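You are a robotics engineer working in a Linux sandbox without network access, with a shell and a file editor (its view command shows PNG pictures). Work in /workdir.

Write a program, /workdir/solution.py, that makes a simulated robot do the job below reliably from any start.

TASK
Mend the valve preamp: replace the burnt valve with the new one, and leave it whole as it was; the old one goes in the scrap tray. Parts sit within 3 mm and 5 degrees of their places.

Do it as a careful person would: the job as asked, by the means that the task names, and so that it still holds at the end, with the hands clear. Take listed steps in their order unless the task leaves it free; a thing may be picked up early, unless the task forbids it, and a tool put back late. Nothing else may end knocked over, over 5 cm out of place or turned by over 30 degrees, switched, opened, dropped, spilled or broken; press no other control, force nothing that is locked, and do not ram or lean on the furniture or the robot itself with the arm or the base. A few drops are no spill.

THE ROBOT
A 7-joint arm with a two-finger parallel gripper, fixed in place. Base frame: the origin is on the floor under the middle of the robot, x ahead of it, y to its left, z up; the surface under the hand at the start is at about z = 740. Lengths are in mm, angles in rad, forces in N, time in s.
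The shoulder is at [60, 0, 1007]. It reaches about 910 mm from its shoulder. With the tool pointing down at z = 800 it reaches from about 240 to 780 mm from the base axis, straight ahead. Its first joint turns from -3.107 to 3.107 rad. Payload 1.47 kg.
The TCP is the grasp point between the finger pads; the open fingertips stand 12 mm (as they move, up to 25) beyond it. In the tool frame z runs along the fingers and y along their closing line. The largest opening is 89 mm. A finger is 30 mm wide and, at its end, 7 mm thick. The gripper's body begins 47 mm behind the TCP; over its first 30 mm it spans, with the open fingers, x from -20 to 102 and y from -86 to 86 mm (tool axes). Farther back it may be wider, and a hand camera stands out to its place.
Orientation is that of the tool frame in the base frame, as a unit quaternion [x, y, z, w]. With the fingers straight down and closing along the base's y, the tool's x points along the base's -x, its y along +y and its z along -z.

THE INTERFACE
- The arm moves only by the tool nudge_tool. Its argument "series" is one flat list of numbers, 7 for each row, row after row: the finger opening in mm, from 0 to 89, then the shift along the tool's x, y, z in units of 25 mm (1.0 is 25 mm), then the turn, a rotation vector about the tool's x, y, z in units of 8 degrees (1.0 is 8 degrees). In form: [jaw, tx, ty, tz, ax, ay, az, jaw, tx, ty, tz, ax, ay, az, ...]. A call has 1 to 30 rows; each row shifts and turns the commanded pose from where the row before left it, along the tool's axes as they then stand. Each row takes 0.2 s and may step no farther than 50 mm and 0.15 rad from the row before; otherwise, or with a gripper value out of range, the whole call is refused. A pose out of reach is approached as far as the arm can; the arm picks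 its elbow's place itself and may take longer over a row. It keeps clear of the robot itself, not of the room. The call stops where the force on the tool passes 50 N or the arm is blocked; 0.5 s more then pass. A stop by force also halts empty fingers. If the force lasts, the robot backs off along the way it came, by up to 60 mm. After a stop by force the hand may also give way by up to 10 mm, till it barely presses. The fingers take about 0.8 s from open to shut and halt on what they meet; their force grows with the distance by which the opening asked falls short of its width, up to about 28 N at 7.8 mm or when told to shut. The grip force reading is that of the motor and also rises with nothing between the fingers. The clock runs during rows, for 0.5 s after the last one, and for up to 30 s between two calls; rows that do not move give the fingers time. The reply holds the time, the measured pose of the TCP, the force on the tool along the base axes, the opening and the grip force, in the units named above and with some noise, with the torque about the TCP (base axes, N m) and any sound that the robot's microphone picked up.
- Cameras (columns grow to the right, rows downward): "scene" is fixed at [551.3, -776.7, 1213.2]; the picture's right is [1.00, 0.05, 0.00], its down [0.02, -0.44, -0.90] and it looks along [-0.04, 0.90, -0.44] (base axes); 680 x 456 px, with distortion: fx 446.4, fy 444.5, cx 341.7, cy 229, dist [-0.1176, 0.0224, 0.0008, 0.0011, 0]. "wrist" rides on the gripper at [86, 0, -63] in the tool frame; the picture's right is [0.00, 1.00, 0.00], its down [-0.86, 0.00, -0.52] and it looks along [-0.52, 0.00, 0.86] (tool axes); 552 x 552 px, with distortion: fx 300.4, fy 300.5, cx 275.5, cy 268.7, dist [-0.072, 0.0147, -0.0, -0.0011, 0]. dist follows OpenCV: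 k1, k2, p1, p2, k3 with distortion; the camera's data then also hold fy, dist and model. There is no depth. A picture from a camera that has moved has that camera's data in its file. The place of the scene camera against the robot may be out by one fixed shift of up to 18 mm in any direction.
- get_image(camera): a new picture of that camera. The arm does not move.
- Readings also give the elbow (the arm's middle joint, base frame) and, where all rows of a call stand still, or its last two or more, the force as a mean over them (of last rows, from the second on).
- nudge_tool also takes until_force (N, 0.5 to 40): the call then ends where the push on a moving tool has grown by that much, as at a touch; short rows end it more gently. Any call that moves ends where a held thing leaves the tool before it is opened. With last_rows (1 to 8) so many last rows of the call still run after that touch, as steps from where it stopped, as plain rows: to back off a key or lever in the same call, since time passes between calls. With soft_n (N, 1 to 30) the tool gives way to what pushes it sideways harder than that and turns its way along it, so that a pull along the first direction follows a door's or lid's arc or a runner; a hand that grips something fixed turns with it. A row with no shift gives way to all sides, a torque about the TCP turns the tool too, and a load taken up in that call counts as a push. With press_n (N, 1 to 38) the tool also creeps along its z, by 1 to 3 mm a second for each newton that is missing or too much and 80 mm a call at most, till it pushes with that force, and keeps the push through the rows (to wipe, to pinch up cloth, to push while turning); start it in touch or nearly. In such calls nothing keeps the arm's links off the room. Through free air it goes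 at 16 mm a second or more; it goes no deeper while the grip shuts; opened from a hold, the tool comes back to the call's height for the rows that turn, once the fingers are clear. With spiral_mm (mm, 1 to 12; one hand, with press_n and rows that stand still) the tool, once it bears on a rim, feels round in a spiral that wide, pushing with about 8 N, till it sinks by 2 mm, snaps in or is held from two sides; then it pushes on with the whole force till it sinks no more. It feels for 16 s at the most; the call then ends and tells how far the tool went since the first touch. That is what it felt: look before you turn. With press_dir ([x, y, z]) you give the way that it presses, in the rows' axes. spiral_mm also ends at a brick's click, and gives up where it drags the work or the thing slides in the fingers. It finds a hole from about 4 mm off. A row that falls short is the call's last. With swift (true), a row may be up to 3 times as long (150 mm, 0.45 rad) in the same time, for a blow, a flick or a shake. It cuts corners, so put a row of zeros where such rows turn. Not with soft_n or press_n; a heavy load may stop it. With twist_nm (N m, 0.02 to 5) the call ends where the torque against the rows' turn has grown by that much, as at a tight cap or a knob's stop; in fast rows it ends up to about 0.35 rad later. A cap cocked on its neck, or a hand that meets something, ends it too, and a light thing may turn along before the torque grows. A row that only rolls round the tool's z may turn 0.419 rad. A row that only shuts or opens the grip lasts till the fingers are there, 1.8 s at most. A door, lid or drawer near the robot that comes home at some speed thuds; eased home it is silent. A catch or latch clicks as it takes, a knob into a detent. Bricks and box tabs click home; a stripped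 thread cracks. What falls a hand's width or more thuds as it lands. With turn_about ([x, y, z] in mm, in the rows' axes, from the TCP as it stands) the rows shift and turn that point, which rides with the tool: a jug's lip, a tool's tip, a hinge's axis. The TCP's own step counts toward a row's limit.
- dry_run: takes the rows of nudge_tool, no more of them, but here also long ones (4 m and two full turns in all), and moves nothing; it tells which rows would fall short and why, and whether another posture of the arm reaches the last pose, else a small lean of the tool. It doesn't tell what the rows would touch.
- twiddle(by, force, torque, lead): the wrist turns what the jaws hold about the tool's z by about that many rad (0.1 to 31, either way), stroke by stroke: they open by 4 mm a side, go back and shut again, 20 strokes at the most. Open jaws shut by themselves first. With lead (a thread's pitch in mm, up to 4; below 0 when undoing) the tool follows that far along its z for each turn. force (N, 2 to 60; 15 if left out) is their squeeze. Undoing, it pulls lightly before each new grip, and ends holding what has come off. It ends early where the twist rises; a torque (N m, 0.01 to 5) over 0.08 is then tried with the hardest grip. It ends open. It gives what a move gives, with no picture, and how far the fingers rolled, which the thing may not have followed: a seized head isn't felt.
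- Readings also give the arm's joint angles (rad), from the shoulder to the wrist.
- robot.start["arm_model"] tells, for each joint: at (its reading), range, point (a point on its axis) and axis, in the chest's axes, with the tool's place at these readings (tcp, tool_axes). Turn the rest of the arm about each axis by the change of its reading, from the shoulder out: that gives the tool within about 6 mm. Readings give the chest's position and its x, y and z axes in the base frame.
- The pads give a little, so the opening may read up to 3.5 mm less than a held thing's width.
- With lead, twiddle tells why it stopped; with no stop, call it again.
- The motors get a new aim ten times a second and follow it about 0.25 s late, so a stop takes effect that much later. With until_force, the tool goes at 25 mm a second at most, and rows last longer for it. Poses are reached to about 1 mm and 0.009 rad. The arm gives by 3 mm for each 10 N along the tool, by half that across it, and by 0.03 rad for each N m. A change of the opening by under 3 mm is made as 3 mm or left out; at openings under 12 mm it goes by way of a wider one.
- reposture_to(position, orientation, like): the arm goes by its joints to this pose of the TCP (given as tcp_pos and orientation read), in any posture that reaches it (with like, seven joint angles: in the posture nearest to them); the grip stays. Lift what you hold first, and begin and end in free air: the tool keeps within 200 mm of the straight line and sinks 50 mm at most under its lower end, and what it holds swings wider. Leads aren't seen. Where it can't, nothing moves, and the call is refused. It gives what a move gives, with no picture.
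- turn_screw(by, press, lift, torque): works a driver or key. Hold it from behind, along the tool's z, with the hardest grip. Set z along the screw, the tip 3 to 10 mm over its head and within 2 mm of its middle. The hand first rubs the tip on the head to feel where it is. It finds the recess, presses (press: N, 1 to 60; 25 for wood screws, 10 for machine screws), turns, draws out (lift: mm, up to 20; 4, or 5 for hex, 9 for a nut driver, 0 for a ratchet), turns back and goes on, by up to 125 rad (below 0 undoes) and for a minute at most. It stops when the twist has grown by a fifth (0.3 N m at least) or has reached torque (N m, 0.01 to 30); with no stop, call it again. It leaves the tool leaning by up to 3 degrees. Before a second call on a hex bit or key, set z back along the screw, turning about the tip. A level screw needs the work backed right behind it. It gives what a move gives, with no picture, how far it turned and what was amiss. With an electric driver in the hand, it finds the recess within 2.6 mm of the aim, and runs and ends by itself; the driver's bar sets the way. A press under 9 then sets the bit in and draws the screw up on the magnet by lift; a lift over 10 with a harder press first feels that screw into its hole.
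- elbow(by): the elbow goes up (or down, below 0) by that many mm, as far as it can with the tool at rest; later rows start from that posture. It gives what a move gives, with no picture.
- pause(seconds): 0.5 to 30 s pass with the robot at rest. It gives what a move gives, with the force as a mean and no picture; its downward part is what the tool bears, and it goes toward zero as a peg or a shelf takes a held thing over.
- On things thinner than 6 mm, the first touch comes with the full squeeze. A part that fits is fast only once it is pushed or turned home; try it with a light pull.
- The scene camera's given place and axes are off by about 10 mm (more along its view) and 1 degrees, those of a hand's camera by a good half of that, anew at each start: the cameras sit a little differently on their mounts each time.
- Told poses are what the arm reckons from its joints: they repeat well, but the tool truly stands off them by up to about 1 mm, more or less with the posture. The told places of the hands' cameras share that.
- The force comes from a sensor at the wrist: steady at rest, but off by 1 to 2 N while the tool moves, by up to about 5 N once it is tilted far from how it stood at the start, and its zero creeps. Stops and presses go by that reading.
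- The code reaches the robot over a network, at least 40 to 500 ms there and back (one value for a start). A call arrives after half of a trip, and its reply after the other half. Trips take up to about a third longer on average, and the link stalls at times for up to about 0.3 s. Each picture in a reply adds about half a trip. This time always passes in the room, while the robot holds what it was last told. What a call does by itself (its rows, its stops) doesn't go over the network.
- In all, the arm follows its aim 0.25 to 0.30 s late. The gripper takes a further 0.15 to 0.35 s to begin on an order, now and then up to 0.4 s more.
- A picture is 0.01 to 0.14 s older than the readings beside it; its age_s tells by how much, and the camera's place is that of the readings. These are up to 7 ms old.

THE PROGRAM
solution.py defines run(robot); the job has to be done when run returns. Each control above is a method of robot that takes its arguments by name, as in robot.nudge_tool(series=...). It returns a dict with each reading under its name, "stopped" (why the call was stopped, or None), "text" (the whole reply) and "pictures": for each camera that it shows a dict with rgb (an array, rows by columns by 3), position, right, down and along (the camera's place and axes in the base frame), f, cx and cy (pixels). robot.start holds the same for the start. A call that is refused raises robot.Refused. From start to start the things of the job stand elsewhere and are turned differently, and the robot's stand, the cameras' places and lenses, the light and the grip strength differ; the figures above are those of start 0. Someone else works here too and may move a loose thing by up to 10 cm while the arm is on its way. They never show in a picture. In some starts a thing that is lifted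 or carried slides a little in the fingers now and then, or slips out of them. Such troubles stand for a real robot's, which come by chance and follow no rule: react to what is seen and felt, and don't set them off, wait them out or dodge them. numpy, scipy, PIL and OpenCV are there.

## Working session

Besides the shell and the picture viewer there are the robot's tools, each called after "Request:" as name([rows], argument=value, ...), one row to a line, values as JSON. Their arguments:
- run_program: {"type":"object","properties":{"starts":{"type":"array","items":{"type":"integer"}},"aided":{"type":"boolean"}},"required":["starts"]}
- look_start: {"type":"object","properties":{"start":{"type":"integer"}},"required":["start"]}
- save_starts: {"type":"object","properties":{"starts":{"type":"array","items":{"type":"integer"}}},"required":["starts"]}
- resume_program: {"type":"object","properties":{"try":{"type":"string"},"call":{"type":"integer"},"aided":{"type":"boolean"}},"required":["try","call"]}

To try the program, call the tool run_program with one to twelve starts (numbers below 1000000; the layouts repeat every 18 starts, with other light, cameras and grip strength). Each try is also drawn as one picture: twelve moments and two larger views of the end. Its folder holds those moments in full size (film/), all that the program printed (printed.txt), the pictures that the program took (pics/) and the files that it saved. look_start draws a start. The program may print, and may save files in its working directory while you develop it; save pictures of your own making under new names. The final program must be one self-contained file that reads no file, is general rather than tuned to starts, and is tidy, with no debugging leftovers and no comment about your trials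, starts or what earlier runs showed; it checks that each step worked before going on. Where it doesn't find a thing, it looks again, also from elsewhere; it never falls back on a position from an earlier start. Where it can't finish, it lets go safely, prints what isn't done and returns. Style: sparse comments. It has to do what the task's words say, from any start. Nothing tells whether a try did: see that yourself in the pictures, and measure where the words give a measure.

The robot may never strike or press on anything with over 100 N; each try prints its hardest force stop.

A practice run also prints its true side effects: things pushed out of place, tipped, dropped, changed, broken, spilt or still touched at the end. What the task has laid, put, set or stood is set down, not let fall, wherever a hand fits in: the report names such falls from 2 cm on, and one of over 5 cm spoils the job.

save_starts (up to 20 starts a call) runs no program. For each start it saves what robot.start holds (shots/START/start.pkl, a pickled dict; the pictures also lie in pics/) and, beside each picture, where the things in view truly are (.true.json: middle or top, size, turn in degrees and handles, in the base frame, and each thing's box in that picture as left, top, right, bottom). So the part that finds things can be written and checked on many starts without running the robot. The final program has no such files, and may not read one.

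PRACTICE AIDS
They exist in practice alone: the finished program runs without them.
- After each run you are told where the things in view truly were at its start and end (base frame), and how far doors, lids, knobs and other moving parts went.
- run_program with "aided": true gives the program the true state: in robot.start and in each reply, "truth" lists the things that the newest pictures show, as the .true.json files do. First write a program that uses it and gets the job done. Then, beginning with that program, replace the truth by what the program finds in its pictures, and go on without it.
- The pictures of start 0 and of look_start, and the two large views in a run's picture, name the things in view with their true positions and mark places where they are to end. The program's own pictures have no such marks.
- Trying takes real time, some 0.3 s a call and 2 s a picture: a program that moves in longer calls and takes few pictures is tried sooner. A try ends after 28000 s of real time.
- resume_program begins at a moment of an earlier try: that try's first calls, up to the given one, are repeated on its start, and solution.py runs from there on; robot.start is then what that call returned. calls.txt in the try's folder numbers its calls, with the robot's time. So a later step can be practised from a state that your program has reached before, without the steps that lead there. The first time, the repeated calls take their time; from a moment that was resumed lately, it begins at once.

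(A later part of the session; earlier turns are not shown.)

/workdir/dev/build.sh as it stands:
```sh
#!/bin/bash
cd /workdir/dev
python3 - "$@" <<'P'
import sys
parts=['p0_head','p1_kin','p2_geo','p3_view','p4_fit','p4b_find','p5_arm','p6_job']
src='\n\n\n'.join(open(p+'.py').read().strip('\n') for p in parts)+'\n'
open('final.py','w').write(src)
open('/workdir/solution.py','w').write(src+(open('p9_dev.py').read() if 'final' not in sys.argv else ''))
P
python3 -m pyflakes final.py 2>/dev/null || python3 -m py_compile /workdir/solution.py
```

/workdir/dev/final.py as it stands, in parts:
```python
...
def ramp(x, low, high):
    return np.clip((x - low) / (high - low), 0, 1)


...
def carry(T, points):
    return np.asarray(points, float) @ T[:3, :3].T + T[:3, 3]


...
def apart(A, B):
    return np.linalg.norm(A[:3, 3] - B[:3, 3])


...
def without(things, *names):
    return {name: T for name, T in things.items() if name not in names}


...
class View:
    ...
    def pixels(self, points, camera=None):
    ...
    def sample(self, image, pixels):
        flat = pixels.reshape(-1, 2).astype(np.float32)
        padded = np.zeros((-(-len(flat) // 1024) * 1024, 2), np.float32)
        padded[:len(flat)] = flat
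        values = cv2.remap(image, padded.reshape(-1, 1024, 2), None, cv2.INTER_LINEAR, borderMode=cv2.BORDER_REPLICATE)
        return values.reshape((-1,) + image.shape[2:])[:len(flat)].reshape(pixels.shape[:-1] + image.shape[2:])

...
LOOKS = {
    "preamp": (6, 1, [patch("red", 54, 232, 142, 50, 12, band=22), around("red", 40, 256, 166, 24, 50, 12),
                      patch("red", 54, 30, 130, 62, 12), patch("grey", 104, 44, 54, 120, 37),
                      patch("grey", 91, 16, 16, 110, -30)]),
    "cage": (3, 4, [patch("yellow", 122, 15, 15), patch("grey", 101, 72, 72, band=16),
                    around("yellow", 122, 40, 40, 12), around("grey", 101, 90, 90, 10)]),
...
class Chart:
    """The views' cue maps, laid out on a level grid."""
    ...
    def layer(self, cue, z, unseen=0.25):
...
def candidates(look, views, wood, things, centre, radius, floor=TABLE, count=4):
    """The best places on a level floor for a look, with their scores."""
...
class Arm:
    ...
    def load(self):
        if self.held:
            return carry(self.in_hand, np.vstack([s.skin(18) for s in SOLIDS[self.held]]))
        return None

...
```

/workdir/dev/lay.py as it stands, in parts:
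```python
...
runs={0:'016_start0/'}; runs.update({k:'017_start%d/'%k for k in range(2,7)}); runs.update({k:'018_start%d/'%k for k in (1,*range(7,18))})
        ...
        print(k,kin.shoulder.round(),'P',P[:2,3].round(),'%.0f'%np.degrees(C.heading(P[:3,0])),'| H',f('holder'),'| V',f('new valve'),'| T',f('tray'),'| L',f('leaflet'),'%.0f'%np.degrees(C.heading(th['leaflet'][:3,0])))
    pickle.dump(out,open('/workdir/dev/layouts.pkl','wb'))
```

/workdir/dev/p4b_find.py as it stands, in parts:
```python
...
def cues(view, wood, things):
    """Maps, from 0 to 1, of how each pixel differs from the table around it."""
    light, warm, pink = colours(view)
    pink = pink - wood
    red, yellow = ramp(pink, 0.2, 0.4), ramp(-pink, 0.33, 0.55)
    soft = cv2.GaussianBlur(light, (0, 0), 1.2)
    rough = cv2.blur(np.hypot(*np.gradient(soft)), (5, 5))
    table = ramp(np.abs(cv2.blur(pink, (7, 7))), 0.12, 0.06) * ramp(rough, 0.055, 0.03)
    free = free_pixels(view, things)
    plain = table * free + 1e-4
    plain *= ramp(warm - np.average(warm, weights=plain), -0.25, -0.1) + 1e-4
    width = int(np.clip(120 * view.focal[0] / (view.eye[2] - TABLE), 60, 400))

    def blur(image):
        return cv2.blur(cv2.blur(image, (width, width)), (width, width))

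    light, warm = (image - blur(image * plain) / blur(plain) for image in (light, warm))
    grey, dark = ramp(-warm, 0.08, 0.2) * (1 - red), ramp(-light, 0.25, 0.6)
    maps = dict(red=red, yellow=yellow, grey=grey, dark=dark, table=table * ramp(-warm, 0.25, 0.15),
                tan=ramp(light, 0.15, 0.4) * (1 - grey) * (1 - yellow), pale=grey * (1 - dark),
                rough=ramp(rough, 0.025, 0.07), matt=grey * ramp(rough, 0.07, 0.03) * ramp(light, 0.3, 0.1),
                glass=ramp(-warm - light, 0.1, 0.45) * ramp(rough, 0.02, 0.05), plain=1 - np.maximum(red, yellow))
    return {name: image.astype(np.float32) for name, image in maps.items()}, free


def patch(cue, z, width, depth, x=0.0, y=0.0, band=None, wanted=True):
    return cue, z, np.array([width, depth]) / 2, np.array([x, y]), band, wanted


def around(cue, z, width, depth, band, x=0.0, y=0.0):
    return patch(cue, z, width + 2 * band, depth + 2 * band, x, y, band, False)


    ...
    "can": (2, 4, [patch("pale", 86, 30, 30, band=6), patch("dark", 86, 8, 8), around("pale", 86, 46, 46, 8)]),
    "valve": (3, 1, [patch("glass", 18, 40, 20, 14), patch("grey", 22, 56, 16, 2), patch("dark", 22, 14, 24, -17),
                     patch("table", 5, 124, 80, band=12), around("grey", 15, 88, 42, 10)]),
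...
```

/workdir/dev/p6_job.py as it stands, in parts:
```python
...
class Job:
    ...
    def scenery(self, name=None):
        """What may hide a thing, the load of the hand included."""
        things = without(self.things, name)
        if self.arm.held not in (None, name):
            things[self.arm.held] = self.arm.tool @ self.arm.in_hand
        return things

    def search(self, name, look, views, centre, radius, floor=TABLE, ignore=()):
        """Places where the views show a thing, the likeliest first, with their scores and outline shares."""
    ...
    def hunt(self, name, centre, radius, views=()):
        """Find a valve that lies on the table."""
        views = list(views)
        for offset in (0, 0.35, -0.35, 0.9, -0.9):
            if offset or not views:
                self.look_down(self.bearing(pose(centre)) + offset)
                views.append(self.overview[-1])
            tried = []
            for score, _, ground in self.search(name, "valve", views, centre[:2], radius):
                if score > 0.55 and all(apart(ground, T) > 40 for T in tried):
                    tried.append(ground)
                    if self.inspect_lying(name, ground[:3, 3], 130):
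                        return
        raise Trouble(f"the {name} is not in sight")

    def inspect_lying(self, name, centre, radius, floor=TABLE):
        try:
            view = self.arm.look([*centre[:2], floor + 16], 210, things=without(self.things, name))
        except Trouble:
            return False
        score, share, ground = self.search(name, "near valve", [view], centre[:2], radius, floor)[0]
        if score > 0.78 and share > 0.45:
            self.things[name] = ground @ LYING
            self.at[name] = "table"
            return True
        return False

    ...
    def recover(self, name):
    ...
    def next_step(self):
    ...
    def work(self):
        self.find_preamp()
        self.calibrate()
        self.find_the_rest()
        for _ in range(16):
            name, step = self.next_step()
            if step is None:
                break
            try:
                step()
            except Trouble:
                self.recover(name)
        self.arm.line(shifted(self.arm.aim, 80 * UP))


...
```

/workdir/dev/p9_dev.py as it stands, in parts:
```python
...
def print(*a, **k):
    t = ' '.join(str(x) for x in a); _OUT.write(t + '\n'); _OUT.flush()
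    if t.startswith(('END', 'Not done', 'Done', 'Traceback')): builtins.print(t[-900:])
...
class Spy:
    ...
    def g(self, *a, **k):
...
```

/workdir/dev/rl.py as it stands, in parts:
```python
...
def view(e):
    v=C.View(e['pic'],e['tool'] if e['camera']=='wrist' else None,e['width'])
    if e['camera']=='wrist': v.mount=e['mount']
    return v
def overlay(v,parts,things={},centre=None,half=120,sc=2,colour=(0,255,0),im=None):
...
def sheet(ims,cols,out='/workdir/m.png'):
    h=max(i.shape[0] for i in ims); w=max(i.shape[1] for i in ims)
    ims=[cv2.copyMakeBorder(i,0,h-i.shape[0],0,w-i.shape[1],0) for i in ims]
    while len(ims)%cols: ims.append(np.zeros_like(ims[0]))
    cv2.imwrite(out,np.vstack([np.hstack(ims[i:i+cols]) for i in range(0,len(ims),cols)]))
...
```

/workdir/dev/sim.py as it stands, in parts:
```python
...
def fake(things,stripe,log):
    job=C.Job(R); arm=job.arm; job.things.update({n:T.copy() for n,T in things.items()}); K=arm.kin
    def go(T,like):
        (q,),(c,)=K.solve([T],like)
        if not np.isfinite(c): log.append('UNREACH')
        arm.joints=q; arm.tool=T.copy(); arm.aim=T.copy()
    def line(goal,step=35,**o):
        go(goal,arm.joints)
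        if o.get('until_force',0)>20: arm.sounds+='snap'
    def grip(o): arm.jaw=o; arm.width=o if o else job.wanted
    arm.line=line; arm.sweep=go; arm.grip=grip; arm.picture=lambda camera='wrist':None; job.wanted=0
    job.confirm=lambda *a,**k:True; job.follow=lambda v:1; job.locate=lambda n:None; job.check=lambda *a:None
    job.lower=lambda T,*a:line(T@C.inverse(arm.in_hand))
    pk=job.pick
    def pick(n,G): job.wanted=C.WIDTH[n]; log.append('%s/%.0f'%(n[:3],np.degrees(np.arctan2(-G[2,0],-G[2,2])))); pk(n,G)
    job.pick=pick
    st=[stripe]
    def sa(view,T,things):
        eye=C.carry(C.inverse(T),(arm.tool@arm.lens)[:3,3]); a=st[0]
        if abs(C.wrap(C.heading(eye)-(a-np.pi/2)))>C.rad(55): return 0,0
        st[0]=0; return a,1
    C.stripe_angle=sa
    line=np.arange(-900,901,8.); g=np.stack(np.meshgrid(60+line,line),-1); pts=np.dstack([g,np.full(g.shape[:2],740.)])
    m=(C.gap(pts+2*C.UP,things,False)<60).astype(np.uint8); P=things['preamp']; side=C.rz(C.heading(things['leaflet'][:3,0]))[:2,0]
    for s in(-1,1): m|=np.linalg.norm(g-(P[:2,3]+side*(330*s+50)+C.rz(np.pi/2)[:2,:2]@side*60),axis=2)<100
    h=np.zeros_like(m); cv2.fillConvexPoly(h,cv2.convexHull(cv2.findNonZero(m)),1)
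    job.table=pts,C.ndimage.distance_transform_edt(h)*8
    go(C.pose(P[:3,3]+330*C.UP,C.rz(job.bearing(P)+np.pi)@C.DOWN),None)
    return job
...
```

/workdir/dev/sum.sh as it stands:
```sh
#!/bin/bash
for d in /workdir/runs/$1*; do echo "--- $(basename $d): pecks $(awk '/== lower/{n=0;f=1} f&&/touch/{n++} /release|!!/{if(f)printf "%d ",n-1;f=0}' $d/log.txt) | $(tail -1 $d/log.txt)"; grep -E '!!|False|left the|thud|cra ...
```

```bash
cd /workdir; sed -i 's/    line=np.arange(-900,901,8.); g=np.stack(np.meshgrid(60+line,line),-1)/    ln=np.arange(-900,901,8.); g=np.stack(np.meshgrid(60+ln,ln),-1)/' dev/sim.py; export OMP_NUM_THREADS=1 OPENBLAS_NUM_THREADS=1; time python3 dev/sim.py 0 18 2>&1 | tail -20
```

```text
0 True new/45 cag/-0 can/-0 old/45 new/-0 can/-0 cag/-0 15s
1 True new/-62 cag/-0 can/-0 old/62 new/-0 can/-0 cag/-0 13s
2 True new/110 new/45 cag/-0 can/-0 old/52 new/-0 can/-0 cag/-0 18s
3 False new/70 new/45 !! the hand cannot take the cage to the table @park>transfer>plan 3s
4 True new/45 cag/-0 can/-0 old/52 new/12 new/24 new/12 can/-0 cag/-0 15s
5 True new/110 new/45 cag/-0 can/-0 old/45 new/12 can/-0 cag/-0 12s
6 True new/-62 cag/-0 can/-0 old/45 new/36 new/24 can/-0 cag/-0 13s
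7 True new/-72 cag/-0 can/-0 old/45 new/-0 can/-0 cag/-0 15s
8 True new/52 cag/-0 can/-0 old/62 new/24 new/24 can/-0 cag/-0 9s
9 True new/45 cag/-0 can/-0 old/45 new/-0 new/-0 can/-0 cag/-0 16s
10 True new/-72 cag/-0 can/-0 old/52 new/-0 can/-0 cag/-0 14s
11 True new/110 new/45 cag/-0 can/-0 old/45 new/-0 can/-0 cag/-0 19s
12 True new/-62 cag/-0 can/15 old/45 new/24 new/24 can/15 cag/-0 9s
13 True new/90 new/45 cag/-0 can/-0 old/45 new/12 new/12 can/-0 cag/-0 19s
14 True new/-62 cag/-0 can/-0 old/45 new/12 can/-0 cag/-0 13s
15 True new/-110 new/45 cag/-0 can/-0 old/45 new/36 can/-0 cag/-0 14s
16 True new/-62 cag/-0 can/-0 old/52 new/-0 can/-0 cag/-0 11s
17 True new/45 cag/-0 can/-0 old/45 new/12 new/12 can/-0 cag/-0 14s
17 / 18
real	2m8.455s
user	3m58.864s
sys	0m3.233s
```

```bash
cd /workdir; sed -i 's/330\*s+50/480*s+50/' dev/sim.py; export OMP_NUM_THREADS=1 OPENBLAS_NUM_THREADS=1; time python3 dev/sim.py 18 90 2>&1 | tail -30
```

```text
66 False !! the hand cannot take the new valve to the table @lay_handy>transfer>plan 1s
71 / 72
real	7m40.908s
user	14m51.924s
sys	0m13.136s
```

```bash
cd /workdir; cat > dev/t21.py <<'E'
from lay import *
import multiprocessing as mp
LAY=pickle.load(open('/workdir/dev/layouts.pkl','rb'))
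def one(k):
    L=load(runs[k]); e=next((e for e in L if len(e['things'])>=7),L[-1]); V=[view(x) for x in L[1:4]]
    for v in V: v.mount=e['mount']
    th=C.without(LAY[k],'new valve'); g=C.carry(LAY[k]['new valve'],26*C.UP); out='%2d'%k
    for un in (0.25,0.6):
        C.Chart.layer.__defaults__=(un,)
        f=C.candidates('valve',V,e['wood'],th,th['preamp'][:2,3],600,count=8)
        d=[np.linalg.norm(T[:2,3]-g[:2])<25 for s,T in f]
        out+=' | rank %s true %.2f false %.2f'%(d.index(True) if any(d) else None,max([s for (s,T),x in zip(f,d) if x]+[0]),max([s for (s,T),x in zip(f,d) if not x]+[0]))
    return out
with mp.Pool(2) as p: print('\n'.join(p.map(one,range(18))))
E
export OMP_NUM_THREADS=1 OPENBLAS_NUM_THREADS=1; time python3 dev/t21.py
```

```text
 0 | rank 0 true 0.92 false 0.70 | rank 0 true 0.92 false 0.74
 1 | rank 0 true 0.87 false 0.70 | rank 0 true 0.87 false 0.73
 2 | rank 2 true 0.70 false 0.71 | rank 7 true 0.70 false 0.72
 3 | rank 0 true 0.79 false 0.77 | rank 0 true 0.80 false 0.77
 4 | rank 0 true 0.86 false 0.78 | rank 0 true 0.86 false 0.79
 5 | rank 0 true 0.90 false 0.71 | rank 0 true 0.90 false 0.71
 6 | rank 0 true 0.83 false 0.60 | rank 0 true 0.83 false 0.70
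 7 | rank 0 true 0.92 false 0.79 | rank 0 true 0.92 false 0.79
 8 | rank 0 true 0.84 false 0.64 | rank 0 true 0.84 false 0.70
 9 | rank 0 true 0.74 false 0.74 | rank 0 true 0.74 false 0.74
10 | rank 0 true 0.80 false 0.79 | rank 0 true 0.81 false 0.80
11 | rank None true 0.00 false 0.78 | rank None true 0.00 false 0.78
12 | rank 0 true 0.80 false 0.76 | rank 0 true 0.81 false 0.76
13 | rank 0 true 0.74 false 0.73 | rank 0 true 0.74 false 0.73
14 | rank 0 true 0.93 false 0.76 | rank 0 true 0.93 false 0.77
15 | rank 0 true 0.84 false 0.80 | rank 0 true 0.85 false 0.81
16 | rank 1 true 0.72 false 0.76 | rank 1 true 0.73 false 0.76
17 | rank 0 true 0.92 false 0.79 | rank 0 true 0.92 false 0.79
real	0m50.095s
user	1m37.188s
sys	0m1.318s
```

```bash
cd /workdir; cat > dev/t22.py <<'E'
from lay import *
LAY=pickle.load(open('/workdir/dev/layouts.pkl','rb')); ims=[]
for k in (11,2,16,13):
    L=load(runs[k]); e=next((e for e in L if len(e['things'])>=7),L[-1]); V=[view(x) for x in L[1:4]]
    for v in V: v.mount=e['mount']
    th=C.without(LAY[k],'new valve'); g=C.carry(LAY[k]['new valve'],26*C.UP)
    ch=C.Chart(V,e['wood'],th,g[:2],100,1.)
    row=[]
    for v in V:
        uv=v.pixels(np.dstack([ch.grid,np.full(ch.grid.shape[:2],758)])); row.append(cv2.convertScaleAbs(v.sample(v.smooth,uv)[...,::-1],alpha=1.3))
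    for c in('glass','grey','dark','table'): row.append(cv2.cvtColor((ch.layer(c,758)*255).astype(np.uint8),cv2.COLOR_GRAY2BGR))
    ims+=row
    print(k,[(round(float(s),2),T[:2,3].round().tolist()) for s,T in C.candidates('valve',V,e['wood'],th,th['preamp'][:2,3],600,count=4)],g[:2])
sheet(ims,7)
E
python3 dev/t22.py
```

```text
11 [(0.78, [30.0, 359.0]), (0.75, [6.0, 380.0]), (0.75, [3.0, 386.0]), (0.7, [141.0, 236.0])] [213.57 495.15]
2 [(0.71, [207.0, -112.0]), (0.7, [204.0, -115.0]), (0.7, [450.0, 263.0]), (0.68, [207.0, -130.0])] [450.84 258.52]
16 [(0.76, [326.0, -91.0]), (0.72, [719.0, 77.0]), (0.71, [308.0, -97.0]), (0.71, [722.0, 83.0])] [728.19  84.2 ]
13 [(0.74, [201.0, 505.0]), (0.73, [75.0, 388.0]), (0.72, [81.0, 382.0]), (0.71, [129.0, 334.0])] [193.26 505.12]
```

View /workdir/m.png

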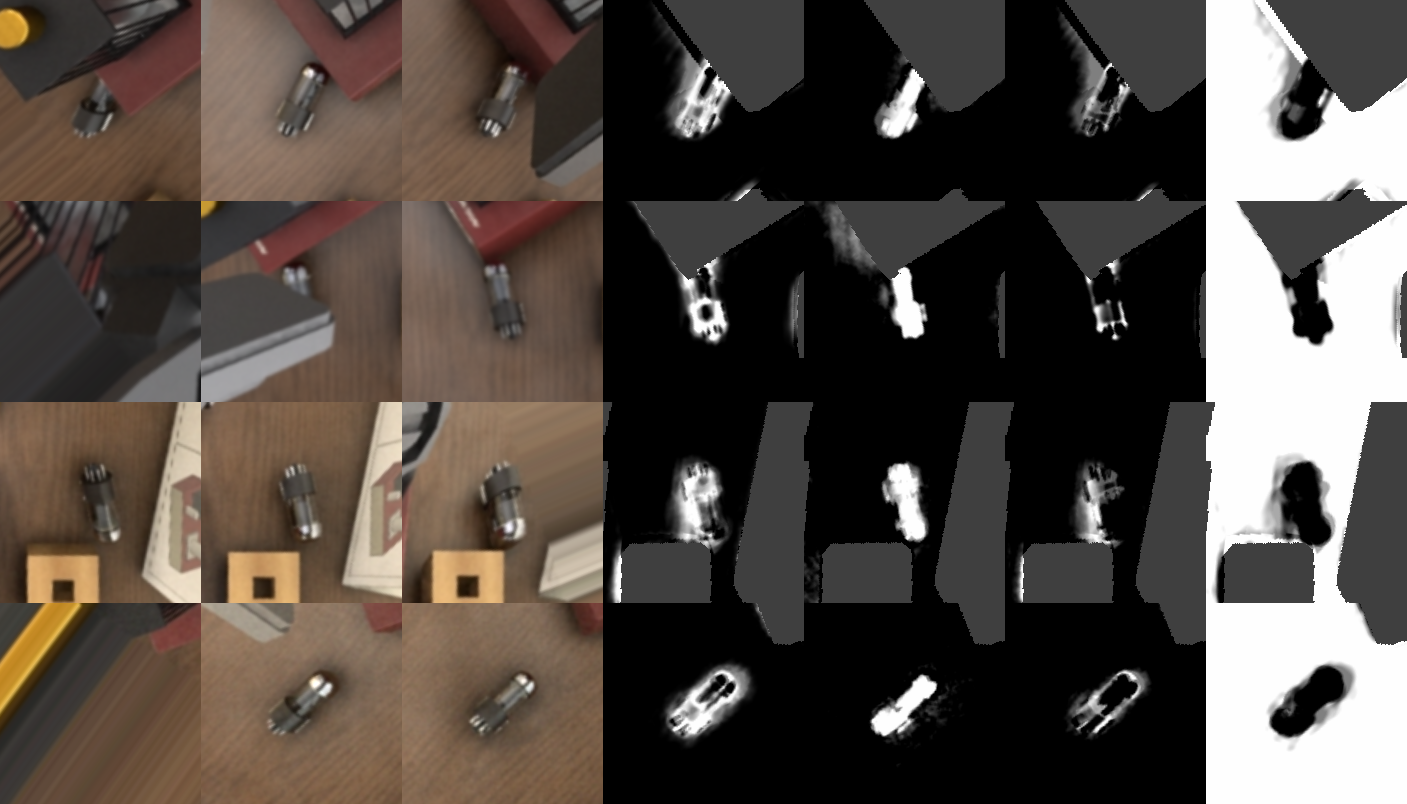

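```bash
cd /workdir; rm m.png; cat > dev/t21.py <<'E'
from lay import *
import multiprocessing as mp
LAY=pickle.load(open('/workdir/dev/layouts.pkl','rb'))
p,a=C.patch,C.around
LK=[[p("grey",18,60,16),p("table",16,70,24,wanted=False),p("table",5,124,80,band=12),a("grey",15,88,42,10)],
    [p("grey",18,60,16),p("rough",18,70,28),p("table",5,124,80,band=12),a("grey",15,84,40,10)],
    [p("grey",18,60,16),a("grey",15,84,40,14)]]
def one(k):
    L=load(runs[k]); e=next((e for e in L if len(e['things'])>=7),L[-1]); V=[view(x) for x in L[1:4]]
    for v in V: v.mount=e['mount']
    th=C.without(LAY[k],'new valve'); g=C.carry(LAY[k]['new valve'],26*C.UP); out='%2d'%k
    for lk in LK:
        C.LOOKS['valve']=(3,2,lk)
        f=C.candidates('valve',V,e['wood'],th,th['preamp'][:2,3],600,count=8)
        d=[np.linalg.norm(T[:2,3]-g[:2])<25 for s,T in f]
        out+=' | rank %s true %.2f false %.2f'%(d.index(True) if any(d) else None,max([s for (s,T),x in zip(f,d) if x]+[0]),max([s for (s,T),x in zip(f,d) if not x]+[0]))
    return out
with mp.Pool(2) as pl: print('\n'.join(pl.map(one,range(18))))
E
export OMP_NUM_THREADS=1 OPENBLAS_NUM_THREADS=1; time python3 dev/t21.py
```

```text
 0 | rank 0 true 0.99 false 0.81 | rank 0 true 0.92 false 0.65 | rank 0 true 1.00 false 0.87
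 1 | rank 0 true 0.99 false 0.75 | rank 0 true 0.94 false 0.67 | rank 0 true 0.99 false 0.85
 2 | rank 0 true 0.94 false 0.85 | rank 0 true 0.86 false 0.71 | rank 0 true 0.96 false 0.90
 3 | rank 0 true 0.97 false 0.85 | rank 0 true 0.93 false 0.72 | rank 0 true 0.99 false 0.89
 4 | rank 0 true 0.99 false 0.76 | rank 0 true 0.94 false 0.69 | rank 0 true 0.98 false 0.81
 5 | rank 0 true 0.99 false 0.70 | rank 0 true 0.95 false 0.66 | rank 0 true 0.99 false 0.81
 6 | rank 0 true 0.99 false 0.74 | rank 0 true 0.95 false 0.69 | rank 0 true 0.98 false 0.80
 7 | rank 0 true 0.99 false 0.79 | rank 0 true 0.94 false 0.72 | rank 0 true 0.99 false 0.84
 8 | rank 0 true 0.91 false 0.79 | rank 0 true 0.86 false 0.64 | rank 0 true 0.96 false 0.85
 9 | rank 0 true 0.98 false 0.82 | rank 0 true 0.95 false 0.69 | rank 0 true 0.97 false 0.85
10 | rank 0 true 0.95 false 0.81 | rank 0 true 0.92 false 0.70 | rank 0 true 0.98 false 0.88
11 | rank 0 true 0.88 false 0.85 | rank 0 true 0.85 false 0.78 | rank 1 true 0.93 false 0.94
12 | rank 0 true 0.98 false 0.84 | rank 0 true 0.96 false 0.74 | rank 0 true 0.98 false 0.90
13 | rank 0 true 0.98 false 0.87 | rank 0 true 0.95 false 0.74 | rank 0 true 0.97 false 0.90
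14 | rank 0 true 0.99 false 0.79 | rank 0 true 0.94 false 0.72 | rank 0 true 0.99 false 0.84
15 | rank 0 true 0.94 false 0.84 | rank 0 true 0.91 false 0.74 | rank 0 true 0.98 false 0.91
16 | rank 0 true 0.93 false 0.85 | rank 0 true 0.89 false 0.69 | rank 0 true 0.97 false 0.86
17 | rank 0 true 0.99 false 0.80 | rank 0 true 0.93 false 0.73 | rank 0 true 0.99 false 0.95
real	0m31.629s
user	1m0.667s
sys	0m1.365s
```

```bash
cd /workdir; python3 - <<'E'
p='dev/p4b_find.py'; s=open(p).read()
a=s.index('    "valve": (3, 1'); b=s.index('    "near valve"')
s=s[:a]+'''    "valve": (3, 2, [patch("grey", 18, 60, 16), patch("rough", 18, 70, 28), around("grey", 15, 84, 40, 10),
                     patch("table", 5, 124, 80, band=12)]),
'''+s[b:]
s=s.replace('''                glass=ramp(-warm - light, 0.1, 0.45) * ramp(rough, 0.02, 0.05), plain=1 - np.maximum(red, yellow))''','''                plain=1 - np.maximum(red, yellow))''')
open(p,'w').write(s)
p='dev/p6_job.py'; s=open(p).read()
s=s.replace('if score > 0.55 and all(apart(ground, T) > 40 for T in tried):','if score > 0.65 and all(apart(ground, T) > 40 for T in tried):')
s=s.replace('''            for score, _, ground in self.search(name, "valve", views, centre[:2], radius):''','''            for score, ground in candidates("valve", views, self.wood, self.scenery(name), centre[:2], radius):''')
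s=s.replace('''        for _ in range(16):
            name, step = self.next_step()
            if step is None:
                break
            try:
                step()
            except Trouble:
                self.recover(name)''','''        troubles = 0
        for _ in range(24):
            name, step = self.next_step()
            if step is None or troubles > 4:
                break
            try:
                step()
            except Trouble:
                troubles += 1
                self.recover(name)''')
open(p,'w').write(s)
E
dev/build.sh
```

```text
(no output)
```

Request:
run_program(starts=[25,29,30,31,33,19,24,28,32,34,23,20], aided=true)

```text
start 25: the program ran to its end; ended at 399 s after 230 calls; force stops 0; side effects: none; picture: runs/019_start25/film.png
truly, at the start (base frame, mm): valve preamp middle [382.0, 270.0, 792.0], turned -47.0 degrees; new valve middle [237.0, 456.0, 755.0], turned -37.0 degrees; shield can middle [340.0, 299.0, 843.0], turned -47.0 degrees; guard cage middle [340.0, 299.0, 855.0], turned -47.0 degrees; scrap tray top [533.0, 341.0, 744.0], turned -55.0 degrees; valve holder middle [297.0, 608.0, 751.0], turned -45.0 degrees
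truly, at the end (base frame, mm): valve preamp middle [382.0, 270.0, 792.0], turned -47.0 degrees; shield can middle [340.0, 299.0, 843.0], turned -47.0 degrees; guard cage middle [340.0, 299.0, 855.0], turned -47.0 degrees; burnt valve middle [526.0, 335.0, 759.0], turned -145.0 degrees; scrap tray top [533.0, 341.0, 744.0], turned -55.0 degrees; scrap tray middle [533.0, 341.0, 752.0], turned -55.0 degrees; valve holder middle [297.0, 609.0, 751.0], turned -45.0 degrees
END t=399 calls 230 pics 27 cpu 46

start 29: the program ran to its end; ended at 387 s after 203 calls; force stops 0; side effects: valve is still touched; picture: runs/019_start29/film.png
truly, at the start (base frame, mm): valve preamp middle [316.0, 364.0, 792.0], turned -37.0 degrees; new valve middle [213.0, 495.0, 755.0], turned -141.0 degrees; shield can middle [269.0, 385.0, 843.0], turned -37.0 degrees; guard cage middle [269.0, 385.0, 855.0], turned -37.0 degrees; scrap tray top [595.0, 256.0, 744.0], turned -42.0 degrees; scrap tray middle [595.0, 256.0, 752.0], turned -42.0 degrees; preamp leaflet middle [563.0, 680.0, 873.0], turned -42.0 degrees
truly, at the end (base frame, mm): valve preamp middle [316.0, 364.0, 792.0], turned -37.0 degrees; new valve middle [245.0, 395.0, 1055.0], turned -38.0 degrees; shield can middle [375.0, 492.0, 783.0], turned -37.0 degrees; guard cage middle [480.0, 468.0, 801.0], turned -37.0 degrees; burnt valve middle [598.0, 257.0, 759.0], turned -143.0 degrees; scrap tray top [595.0, 256.0, 744.0], turned -42.0 degrees; valve holder middle [262.0, 643.0, 751.0], turned -45.0 degrees
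END t=386 calls 203 pics 29 cpu 52

start 30: the program ran to its end; ended at 384 s after 330 calls; force stops 0; side effects: none; picture: runs/019_start30/film.png
truly, at the start (base frame, mm): valve preamp middle [210.0, 522.0, 792.0], turned -57.0 degrees; new valve middle [132.0, 757.0, 756.0], turned -35.0 degrees; shield can middle [172.0, 558.0, 843.0], turned -57.0 degrees; guard cage middle [172.0, 558.0, 855.0], turned -57.0 degrees; scrap tray top [429.0, 386.0, 744.0], turned -60.0 degrees; scrap tray middle [429.0, 386.0, 752.0], turned -60.0 degrees
truly, at the end (base frame, mm): valve preamp middle [210.0, 522.0, 792.0], turned -57.0 degrees; new valve middle [229.0, 748.0, 788.0], turned -75.0 degrees; shield can middle [172.0, 558.0, 843.0], turned -57.0 degrees; guard cage middle [172.0, 558.0, 856.0], turned -57.0 degrees; scrap tray top [429.0, 386.0, 744.0], turned -60.0 degrees; valve holder middle [230.0, 746.0, 751.0], turned -45.0 degrees; scrap tray middle [429.0, 386.0, 752.0], turned -60.0 degrees
Traceback ~~~~~~~~~~~^^
  File "solution.py", line 1443, in work
    self.recover(name)
    ~~~~~~~~~~~~^^^^^^
  File "solution.py", line 1486, in g
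    try: r = f(self, *a, **k)
             ~^^^^^^^^^^^^^^^
  File "solution.py", line 1404, in recover
    self.find_fallen(name, T)
    ~~~~~~~~~~~~~~~~^^^^^^^^^
  File "solution.py", line 1486, in g
    try: r = f(self, *a, **k)
             ~^^^^^^^^^^^^^^^
  File "solution.py", line 1395, in find_fallen
    raise Trouble("lost")
<run_path>.Trouble: lost

END t=384 calls 329 pics 34 cpu 48

start 31: the program ran to its end; ended at 394 s after 249 calls; force stops 0; side effects: none; picture: runs/019_start31/film.png
truly, at the start (base frame, mm): valve preamp middle [364.0, 324.0, 792.0], turned -20.0 degrees; new valve middle [193.0, 505.0, 755.0], turned 34.0 degrees; shield can middle [313.0, 329.0, 843.0], turned -20.0 degrees; guard cage middle [313.0, 329.0, 855.0], turned -20.0 degrees; scrap tray top [701.0, 420.0, 744.0], turned -56.0 degrees
truly, at the end (base frame, mm): valve preamp middle [364.0, 324.0, 792.0], turned -20.0 degrees; shield can middle [313.0, 329.0, 843.0], turned -20.0 degrees; guard cage middle [313.0, 329.0, 855.0], turned -19.0 degrees; burnt valve middle [698.0, 419.0, 760.0], turned -43.0 degrees; scrap tray top [701.0, 420.0, 744.0], turned -56.0 degrees
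END t=394 calls 248 pics 29 cpu 49

start 33: the program ran to its end; ended at 493 s after 364 calls; force stops 0; side effects: none; picture: runs/019_start33/film.png
truly, at the start (base frame, mm): valve preamp middle [196.0, 579.0, 792.0], turned -42.0 degrees; new valve middle [278.0, 712.0, 755.0], turned -111.0 degrees; shield can middle [151.0, 604.0, 843.0], turned -42.0 degrees; guard cage middle [151.0, 604.0, 855.0], turned -42.0 degrees; scrap tray top [383.0, 405.0, 744.0], turned -29.0 degrees; scrap tray middle [383.0, 405.0, 752.0], turned -29.0 degrees
truly, at the end (base frame, mm): valve preamp middle [196.0, 580.0, 792.0], turned -43.0 degrees; new valve middle [151.0, 605.0, 842.0], turned -44.0 degrees; shield can middle [0.0, 556.0, 783.0], turned -42.0 degrees; guard cage middle [576.0, 243.0, 801.0], turned -42.0 degrees; burnt valve middle [383.0, 408.0, 759.0], turned -129.0 degrees; scrap tray top [383.0, 405.0, 744.0], turned -29.0 degrees
END t=493 calls 362 pics 45 cpu 55

start 19: the program ran to its end; ended at 203 s after 111 calls; force stops 0; side effects: none; picture: runs/019_start19/film.png
truly, at the start (base frame, mm): valve preamp middle [396.0, 313.0, 792.0], turned -37.0 degrees; new valve middle [478.0, 117.0, 755.0], turned 38.0 degrees; shield can middle [349.0, 334.0, 843.0], turned -37.0 degrees; guard cage middle [349.0, 334.0, 855.0], turned -37.0 degrees; scrap tray top [471.0, -36.0, 744.0], turned -97.0 degrees
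truly, at the end (base frame, mm): valve preamp middle [396.0, 313.0, 792.0], turned -37.0 degrees; new valve middle [668.0, 295.0, 756.0], turned -60.0 degrees; shield can middle [633.0, -104.0, 783.0], turned -46.0 degrees; guard cage middle [625.0, 85.0, 801.0], turned -37.0 degrees; scrap tray top [471.0, -36.0, 744.0], turned -97.0 degrees; scrap tray middle [471.0, -36.0, 752.0], turned -97.0 degrees; preamp leaflet middle [943.0, 50.0, 873.0], turned -87.0 degrees
Traceback ~~~~~~~~~~~^^
  File "solution.py", line 1443, in work
    self.recover(name)
    ~~~~~~~~~~~~^^^^^^
  File "solution.py", line 1486, in g
    try: r = f(self, *a, **k)
             ~^^^^^^^^^^^^^^^
  File "solution.py", line 1404, in recover
    self.find_fallen(name, T)
    ~~~~~~~~~~~~~~~~^^^^^^^^^
  File "solution.py", line 1486, in g
    try: r = f(self, *a, **k)
             ~^^^^^^^^^^^^^^^
  File "solution.py", line 1395, in find_fallen
    raise Trouble("lost")
<run_path>.Trouble: lost

END t=202 calls 110 pics 20 cpu 34

start 24: the program ran to its end; ended at 541 s after 331 calls; force stops 0; side effects: none; picture: runs/019_start24/film.png
truly, at the start (base frame, mm): valve preamp middle [612.0, 60.0, 792.0], turned -109.0 degrees; new valve middle [608.0, 316.0, 755.0], turned 34.0 degrees; shield can middle [617.0, 112.0, 843.0], turned -109.0 degrees; guard cage middle [617.0, 112.0, 855.0], turned -109.0 degrees; scrap tray top [833.0, -161.0, 744.0], turned -59.0 degrees
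truly, at the end (base frame, mm): valve preamp middle [612.0, 60.0, 792.0], turned -109.0 degrees; shield can middle [617.0, 112.0, 843.0], turned -106.0 degrees; guard cage middle [617.0, 112.0, 855.0], turned -109.0 degrees; burnt valve middle [831.0, -161.0, 759.0], turned 29.0 degrees; scrap tray top [833.0, -161.0, 744.0], turned -59.0 degrees; valve holder middle [788.0, 319.0, 751.0], turned -90.0 degrees
END t=540 calls 329 pics 38 cpu 55

start 28: the program ran to its end; ended at 244 s after 176 calls; force stops 0; side effects: valve is still touched; picture: runs/019_start28/film.png
truly, at the start (base frame, mm): valve preamp middle [212.0, 458.0, 792.0], turned -49.0 degrees; new valve middle [343.0, 699.0, 755.0], turned 67.0 degrees; shield can middle [170.0, 488.0, 843.0], turned -49.0 degrees; guard cage middle [170.0, 488.0, 855.0], turned -49.0 degrees; scrap tray top [594.0, 355.0, 744.0], turned -14.0 degrees; scrap tray middle [594.0, 355.0, 752.0], turned -14.0 degrees
truly, at the end (base frame, mm): valve preamp middle [212.0, 458.0, 792.0], turned -49.0 degrees; new valve middle [291.0, 634.0, 1051.0], turned 133.0 degrees; shield can middle [170.0, 488.0, 843.0], turned -49.0 degrees; guard cage middle [170.0, 488.0, 855.0], turned -49.0 degrees; scrap tray top [594.0, 355.0, 744.0], turned -14.0 degrees; valve holder middle [258.0, 656.0, 751.0], turned -82.0 degrees; preamp leaflet middle [598.0, 712.0, 873.0], turned -56.0 degrees
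END t=244 calls 176 pics 26 cpu 36

start 32: the program ran to its end; ended at 100 s after 59 calls; force stops 0; side effects: valve is still touched; picture: runs/019_start32/film.png
truly, at the start (base frame, mm): valve preamp middle [497.0, 275.0, 792.0], turned -37.0 degrees; new valve middle [343.0, 386.0, 755.0], turned 137.0 degrees; shield can middle [450.0, 296.0, 843.0], turned -37.0 degrees; guard cage middle [450.0, 296.0, 855.0], turned -37.0 degrees; scrap tray top [730.0, 343.0, 744.0], turned -41.0 degrees
truly, at the end (base frame, mm): valve preamp middle [497.0, 275.0, 792.0], turned -37.0 degrees; new valve middle [423.0, 603.0, 1078.0], turned -71.0 degrees; shield can middle [450.0, 296.0, 843.0], turned -37.0 degrees; guard cage middle [450.0, 296.0, 855.0], turned -37.0 degrees; scrap tray top [730.0, 343.0, 744.0], turned -41.0 degrees; valve holder middle [403.0, 643.0, 751.0], turned -45.0 degrees; preamp leaflet middle [763.0, 642.0, 873.0], turned -33.0 degrees
END t=100 calls 59 pics 21 cpu 26

start 34: the program ran to its end; ended at 275 s after 242 calls; force stops 0; side effects: valve is still touched; picture: runs/019_start34/film.png
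truly, at the start (base frame, mm): valve preamp middle [537.0, 168.0, 792.0], turned -84.0 degrees; new valve middle [729.0, 84.0, 755.0], turned 155.0 degrees; shield can middle [520.0, 217.0, 843.0], turned -84.0 degrees; guard cage middle [520.0, 217.0, 855.0], turned -84.0 degrees; scrap tray top [562.0, -61.0, 744.0], turned -168.0 degrees; scrap tray middle [562.0, -61.0, 752.0], turned -168.0 degrees
truly, at the end (base frame, mm): valve preamp middle [537.0, 168.0, 792.0], turned -84.0 degrees; new valve middle [701.0, 126.0, 1018.0], turned -73.0 degrees; shield can middle [520.0, 217.0, 843.0], turned -84.0 degrees; guard cage middle [520.0, 217.0, 855.0], turned -84.0 degrees; scrap tray top [562.0, -61.0, 744.0], turned -168.0 degrees; valve holder middle [689.0, 168.0, 751.0], turned -90.0 degrees; preamp leaflet middle [911.0, -21.0, 873.0], turned -78.0 degrees; scrap tray middle [562.0, -61.0, 752.0], turned -168.0 degrees
END t=275 calls 242 pics 27 cpu 38

start 23: the program ran to its end; ended at 151 s after 99 calls; force stops 0; side effects: none; picture: runs/019_start23/film.png
truly, at the start (base frame, mm): valve preamp middle [239.0, 589.0, 792.0], turned -41.0 degrees; new valve middle [436.0, 493.0, 755.0], turned -103.0 degrees; shield can middle [194.0, 613.0, 843.0], turned -41.0 degrees; guard cage middle [194.0, 613.0, 855.0], turned -41.0 degrees; scrap tray top [559.0, 354.0, 744.0], turned -58.0 degrees
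truly, at the end (base frame, mm): valve preamp middle [239.0, 589.0, 792.0], turned -41.0 degrees; new valve middle [368.0, 679.0, 788.0], turned -58.0 degrees; shield can middle [194.0, 613.0, 843.0], turned -41.0 degrees; guard cage middle [194.0, 613.0, 855.0], turned -41.0 degrees; scrap tray top [559.0, 354.0, 744.0], turned -58.0 degrees
END t=151 calls 98 pics 20 cpu 30

start 20: the program ran to its end; ended at 460 s after 313 calls; force stops 0; side effects: none; picture: runs/019_start20/film.png
truly, at the start (base frame, mm): valve preamp middle [433.0, 78.0, 792.0], turned -122.0 degrees; new valve middle [453.0, 258.0, 755.0], turned -27.0 degrees; shield can middle [450.0, 127.0, 843.0], turned -122.0 degrees; guard cage middle [450.0, 127.0, 855.0], turned -122.0 degrees; scrap tray top [517.0, -192.0, 744.0], turned -65.0 degrees; scrap tray middle [517.0, -192.0, 752.0], turned -65.0 degrees
truly, at the end (base frame, mm): valve preamp middle [433.0, 78.0, 792.0], turned -122.0 degrees; shield can middle [450.0, 127.0, 843.0], turned -122.0 degrees; guard cage middle [450.0, 127.0, 855.0], turned -122.0 degrees; burnt valve middle [519.0, -193.0, 759.0], turned 128.0 degrees; scrap tray top [517.0, -192.0, 744.0], turned -65.0 degrees; valve holder middle [591.0, 270.0, 751.0], turned -90.0 degrees
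END t=460 calls 313 pics 34 cpu 55
```

```bash
cd /workdir; dev/sum.sh 019 170 7; grep -h 'plan(new valve,holder) tilt' runs/019*/log.txt | cut -c1-50 | uniq | tr '\n' ';'
```

```text
--- 019_start19: pecks 2 0  | END t=202 calls 110 pics 20 cpu 34
      [102] nudge_tool [639.6 -90.3 861.9] F [0.  0.2 0.3] w 29.1 heard None | stopped in row 4: the held thing left the tool; th
== find_fallen(can) t=194 call 104
   !! find_fallen(can): lost
    self.find_fallen(name, T)
  File "solution.py", line 1395, in find_fallen
--- 019_start20: pecks 0 9 0 0 0 0 4 0  | END t=460 calls 313 pics 34 cpu 55
   !! plan(new valve,holder): the hand cannot take the new valve to the holder
--- 019_start23: pecks 0 0  | END t=151 calls 98 pics 20 cpu 30
   !! plan(new valve,holder): the hand cannot take the new valve to the holder
   !! plan(cage,table): the hand cannot take the cage to the table
--- 019_start24: pecks 3 0 0 0 0 0 0 4 0  | END t=540 calls 329 pics 38 cpu 55
--- 019_start25: pecks 0 0 0 0 3 0 0  | END t=399 calls 230 pics 27 cpu 46
--- 019_start28: pecks 18  | END t=244 calls 176 pics 26 cpu 36
   !! lower(): the new valve does not go down
   confirm(holder) False share 0.00 moved [0. 0. 0.] 0.0 [0.0s]
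--- 019_start29: pecks 0 0 0 0 0 0 -1 -1 -1 -1  | END t=386 calls 203 pics 29 cpu 52
   !! plan(new valve,holder): the hand cannot take the new valve to the holder
   !! lower(): nothing bears the new valve
--- 019_start30: pecks 18 19  | END t=384 calls 329 pics 34 cpu 48
   !! lower(): the new valve does not go down
   confirm(holder) False share 0.00 moved [0. 0. 0.] 0.0 [0.0s]
      [321] nudge_tool [ 171.8  557.6 1001.7] F [0.2 0.1 0.9] w 0.0 heard None | stopped in row 6: the held thing left the tool; th
   !! pick(cage): the cage has left the hand
== find_fallen(cage) t=375 call 323
   !! find_fallen(cage): lost
    self.find_fallen(name, T)
--- 019_start31: pecks 0 0 0 0 0 0 0 0  | END t=394 calls 248 pics 29 cpu 49
   !! plan(new valve,holder): the hand cannot take the new valve to the holder
--- 019_start32: pecks  | END t=100 calls 59 pics 21 cpu 26
   confirm(holder) False share 0.00 moved [0. 0. 0.] 0.0 [0.0s]
--- 019_start33: pecks 0 0 0 0 0 0 17  | END t=493 calls 362 pics 45 cpu 55
   !! plan(new valve,holder): the hand cannot take the new valve to the holder
   confirm(new valve) False share 0.22 moved [0. 0. 0.] 0.0 [0.0s]
   !! push_home(new valve): the new valve is not where it was
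   confirm(new valve) False share 0.11 moved [0. 0. 0.] 0.0 [0.0s]
   !! push_home(new valve): the new valve is not where it was
   confirm(new valve) False share 0.12 moved [0. 0. 0.] 0.0 [0.0s]
   !! push_home(new valve): the new valve is not where it was
--- 019_start34: pecks 19  | END t=275 calls 242 pics 27 cpu 38
   !! lower(): the new valve does not go down
   confirm(holder) False share 0.00 moved [0. 0. 0.] 0.0 [0.0s]
   plan(new valve,holder) tilt -62 spin 180 target;   plan(new valve,holder) tilt 45 spin 0 target [5;   plan(new valve,holder) tilt 45 spin 0 target [3;   plan(new valve,holder) tilt -62 spin 180 target;   plan(new valve,holder) tilt 36 spin -30 target ;   plan(new valve,holder) tilt 45 spin 0 target [2;   plan(new valve,holder) tilt 45 spin -0 target [;   plan(new valve,holder) tilt -72 spin 168 target;   plan(new valve,holder) tilt -66 spin 168 target;   plan(new valve,holder) tilt 45 spin 0 target [2;   plan(new valve,holder) tilt -62 spin -168 targe;   plan(new valve,holder) tilt -46 spin -168 targe;   plan(new valve,holder) tilt 45 spin 0 target [2;   plan(new valve,holder) tilt -62 spin 180 target;   plan(new valve,holder) tilt -62 spin -180 targe;   plan(new valve,holder) tilt -59 spin -180 targe;   plan(new valve,holder) tilt -50 spin -180 targe;   plan(new valve,holder) tilt 45 spin 0 target [2;   plan(new valve,holder) tilt -36 spin 105 target;   plan(new valve,holder) tilt -72 spin 168 target;   plan(new valve,holder) tilt -65 spin 168 target;
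```

```bash
cd /workdir; for s in 32 34; do echo "--- $s"; sed -n '/== stand_up/,$p' runs/019_start$s/log.txt | cut -c1-190 | head -24; done
```

```text
--- 32
== stand_up() t=40 call 20
   plan(new valve,holder) tilt -62 spin 180 target [401.8 644.  762. ] yaw -45.0 tilt 0.0 [0.2s]
== pick(new valve) t=40 call 20
      [24] picture #10
   confirm(new valve) True share 0.69 moved [ 1.3  1.1 -0.1] -0.0 [0.0s]
   plan(new valve,holder) tilt -62 spin -180 target [401.8 644.  762. ] yaw -120.0 tilt 0.0 [0.1s]
      [34] picture #11
   follow() share 0.59 (first 0.59) moved [ 0.4 -0.3  0.1] rot [-0.  0.  0.] middle [401.  644.1 831.1] | truth [403.0, 644.0, 829.0] yaw -130.0 tilt 2 [1.3s]
   confirm(holder) False share 0.00 moved [0. 0. 0.] 0.0 [0.0s]
== relocate(holder) t=64 call 34
      [37] picture #12
   search(holder,holder) 0.97 1.00 [401.3 644. ] 45 | 0.73 0.40 [369.  611.9] 44 | truth [403.0, 643.0, 751.0] yaw -45.0 tilt 0 [0.1s]
   !! stand_up(): the holder was not where it had been
== recover(new valve) t=68 call 37
== stand_up() t=71 call 38
   plan(new valve,holder) tilt -62 spin -180 target [401.3 644.  762. ] yaw -45.0 tilt 0.0 [0.1s]
      [40] picture #13
   follow() share 0.65 (first 0.48) moved [-5.4 -0.3 -8.8] rot [-0.   3.3  0. ] middle [398.6 646.3 821.2] | truth [402.0, 645.0, 829.0] yaw -55.0 tilt 2 [1.4s]
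   confirm(holder) False share 0.00 moved [0. 0. 0.] 0.0 [0.0s]
== relocate(holder) t=73 call 40
      [42] picture #14
   search(holder,holder) 0.98 1.00 [401.9 643.8] 45 | 0.74 0.63 [434.8 612. ] 47 | truth [403.0, 643.0, 751.0] yaw -45.0 tilt 0 [0.1s]
   !! stand_up(): the holder was not where it had been
== recover(new valve) t=76 call 42
--- 34
== stand_up() t=38 call 21
   plan(new valve,holder) tilt -72 spin 168 target [690.7 170.2 762. ] yaw -75.0 tilt 0.0 [0.2s]
== pick(new valve) t=38 call 21
      [25] picture #10
   confirm(new valve) True share 0.60 moved [-0.8 -0.4 -0.1] -0.6 [0.0s]
   plan(new valve,holder) tilt -72 spin 168 target [690.7 170.2 762. ] yaw -75.0 tilt 0.0 [0.1s]
      [35] picture #11
   follow() share 0.75 (first 0.39) moved [-4.5  1.1  1.9] rot [ 0.8  3.7 -0. ] middle [691.  172.  831.9] | truth [691.0, 169.0, 830.0] yaw -84.0 tilt 1 [1.3s]
   confirm(holder) True share 0.93 moved [ 0.3 -0.  -0. ] 0.1 [0.0s]
== lower() t=64 call 35
      [43] nudge_tool [692.3 148.5 818.2] F [-0.2  0.5  0.8] w 27.9 heard None | stopped in row 6: touch; the commanded pose now li
      [45] picture #12
   follow() share 0.64 (first 0.53) moved [ 0.7 -0.1  5.1] rot [ 0.6  3.  -0. ] middle [691.3 167.6 809. ] | truth [691.0, 166.0, 802.0] yaw -84.0 tilt 4 [1.4s]
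      [51] nudge_tool [692.3 151.6 818.6] F [-0.5  0.3  1. ] w 27.9 heard None | stopped in row 5: touch; the commanded pose now li
      [53] picture #13
   follow() share 0.70 (first 0.65) moved [ 0.6 -0.1  1.4] rot [ 0.   0.1 -0. ] middle [691.4 169.3 809.7] | truth [691.0, 168.0, 801.0] yaw -84.0 tilt 7 [1.4s]
      [61] nudge_tool [692.8 152.4 818.7] F [-0.5  0.3  0.9] w 27.9 heard None | stopped in row 3: touch; the commanded pose now li
      [69] nudge_tool [693.1 153.6 818.5] F [-0.6  0.2  0.9] w 27.9 heard None | stopped in row 4: touch; the commanded pose now li
      [72] nudge_tool [691.  153.6 818.6] F [-0.5  0.5  0.9] w 27.9 heard None | stopped in row 5: touch; the commanded pose now li
      [74] picture #14
   follow() share 0.70 (first 0.70) moved [-0.3  0.1  0.1] rot [ 0.   0.1 -0. ] middle [690.  171.4 809.7] | truth [690.0, 170.0, 801.0] yaw -84.0 tilt 7 [1.6s]
      [86] nudge_tool [690.9 151.5 818.7] F [-0.4  0.6  1.1] w 27.9 heard None | stopped in row 4: touch; the commanded pose now li
      [94] nudge_tool [691.  151.2 818.8] F [-0.3  0.4  0.8] w 27.9 heard None | stopped in row 3: touch; the commanded pose now li
      [104] nudge_tool [692.2 151.2 819.2] F [-0.5  0.6  1.1] w 27.9 heard None | stopped in row 4: touch; the commanded pose now li
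```

```bash
cd /workdir; python3 - <<'E'
import sys; sys.path.insert(0,'dev')
from rl import *
ims=[]
for run,pick in (('019_start32/',[0,1,2]),('019_start34/',[0,1,2])):
    L=load(run); idx=[i for i,e in enumerate(L) if e['held']=='new valve']
    for j in pick:
        e=L[idx[j]]; v=view(e); parts=dict(e['things']); parts[e['held']]=e['tool']@e['in_hand']
        im=overlay(v,parts,sc=1); cv2.putText(im,'%s %d'%(run,idx[j]),(4,16),0,0.5,(255,255,255),1); ims.append(im)
sheet(ims,3)
E
```

```text
(no output)
```

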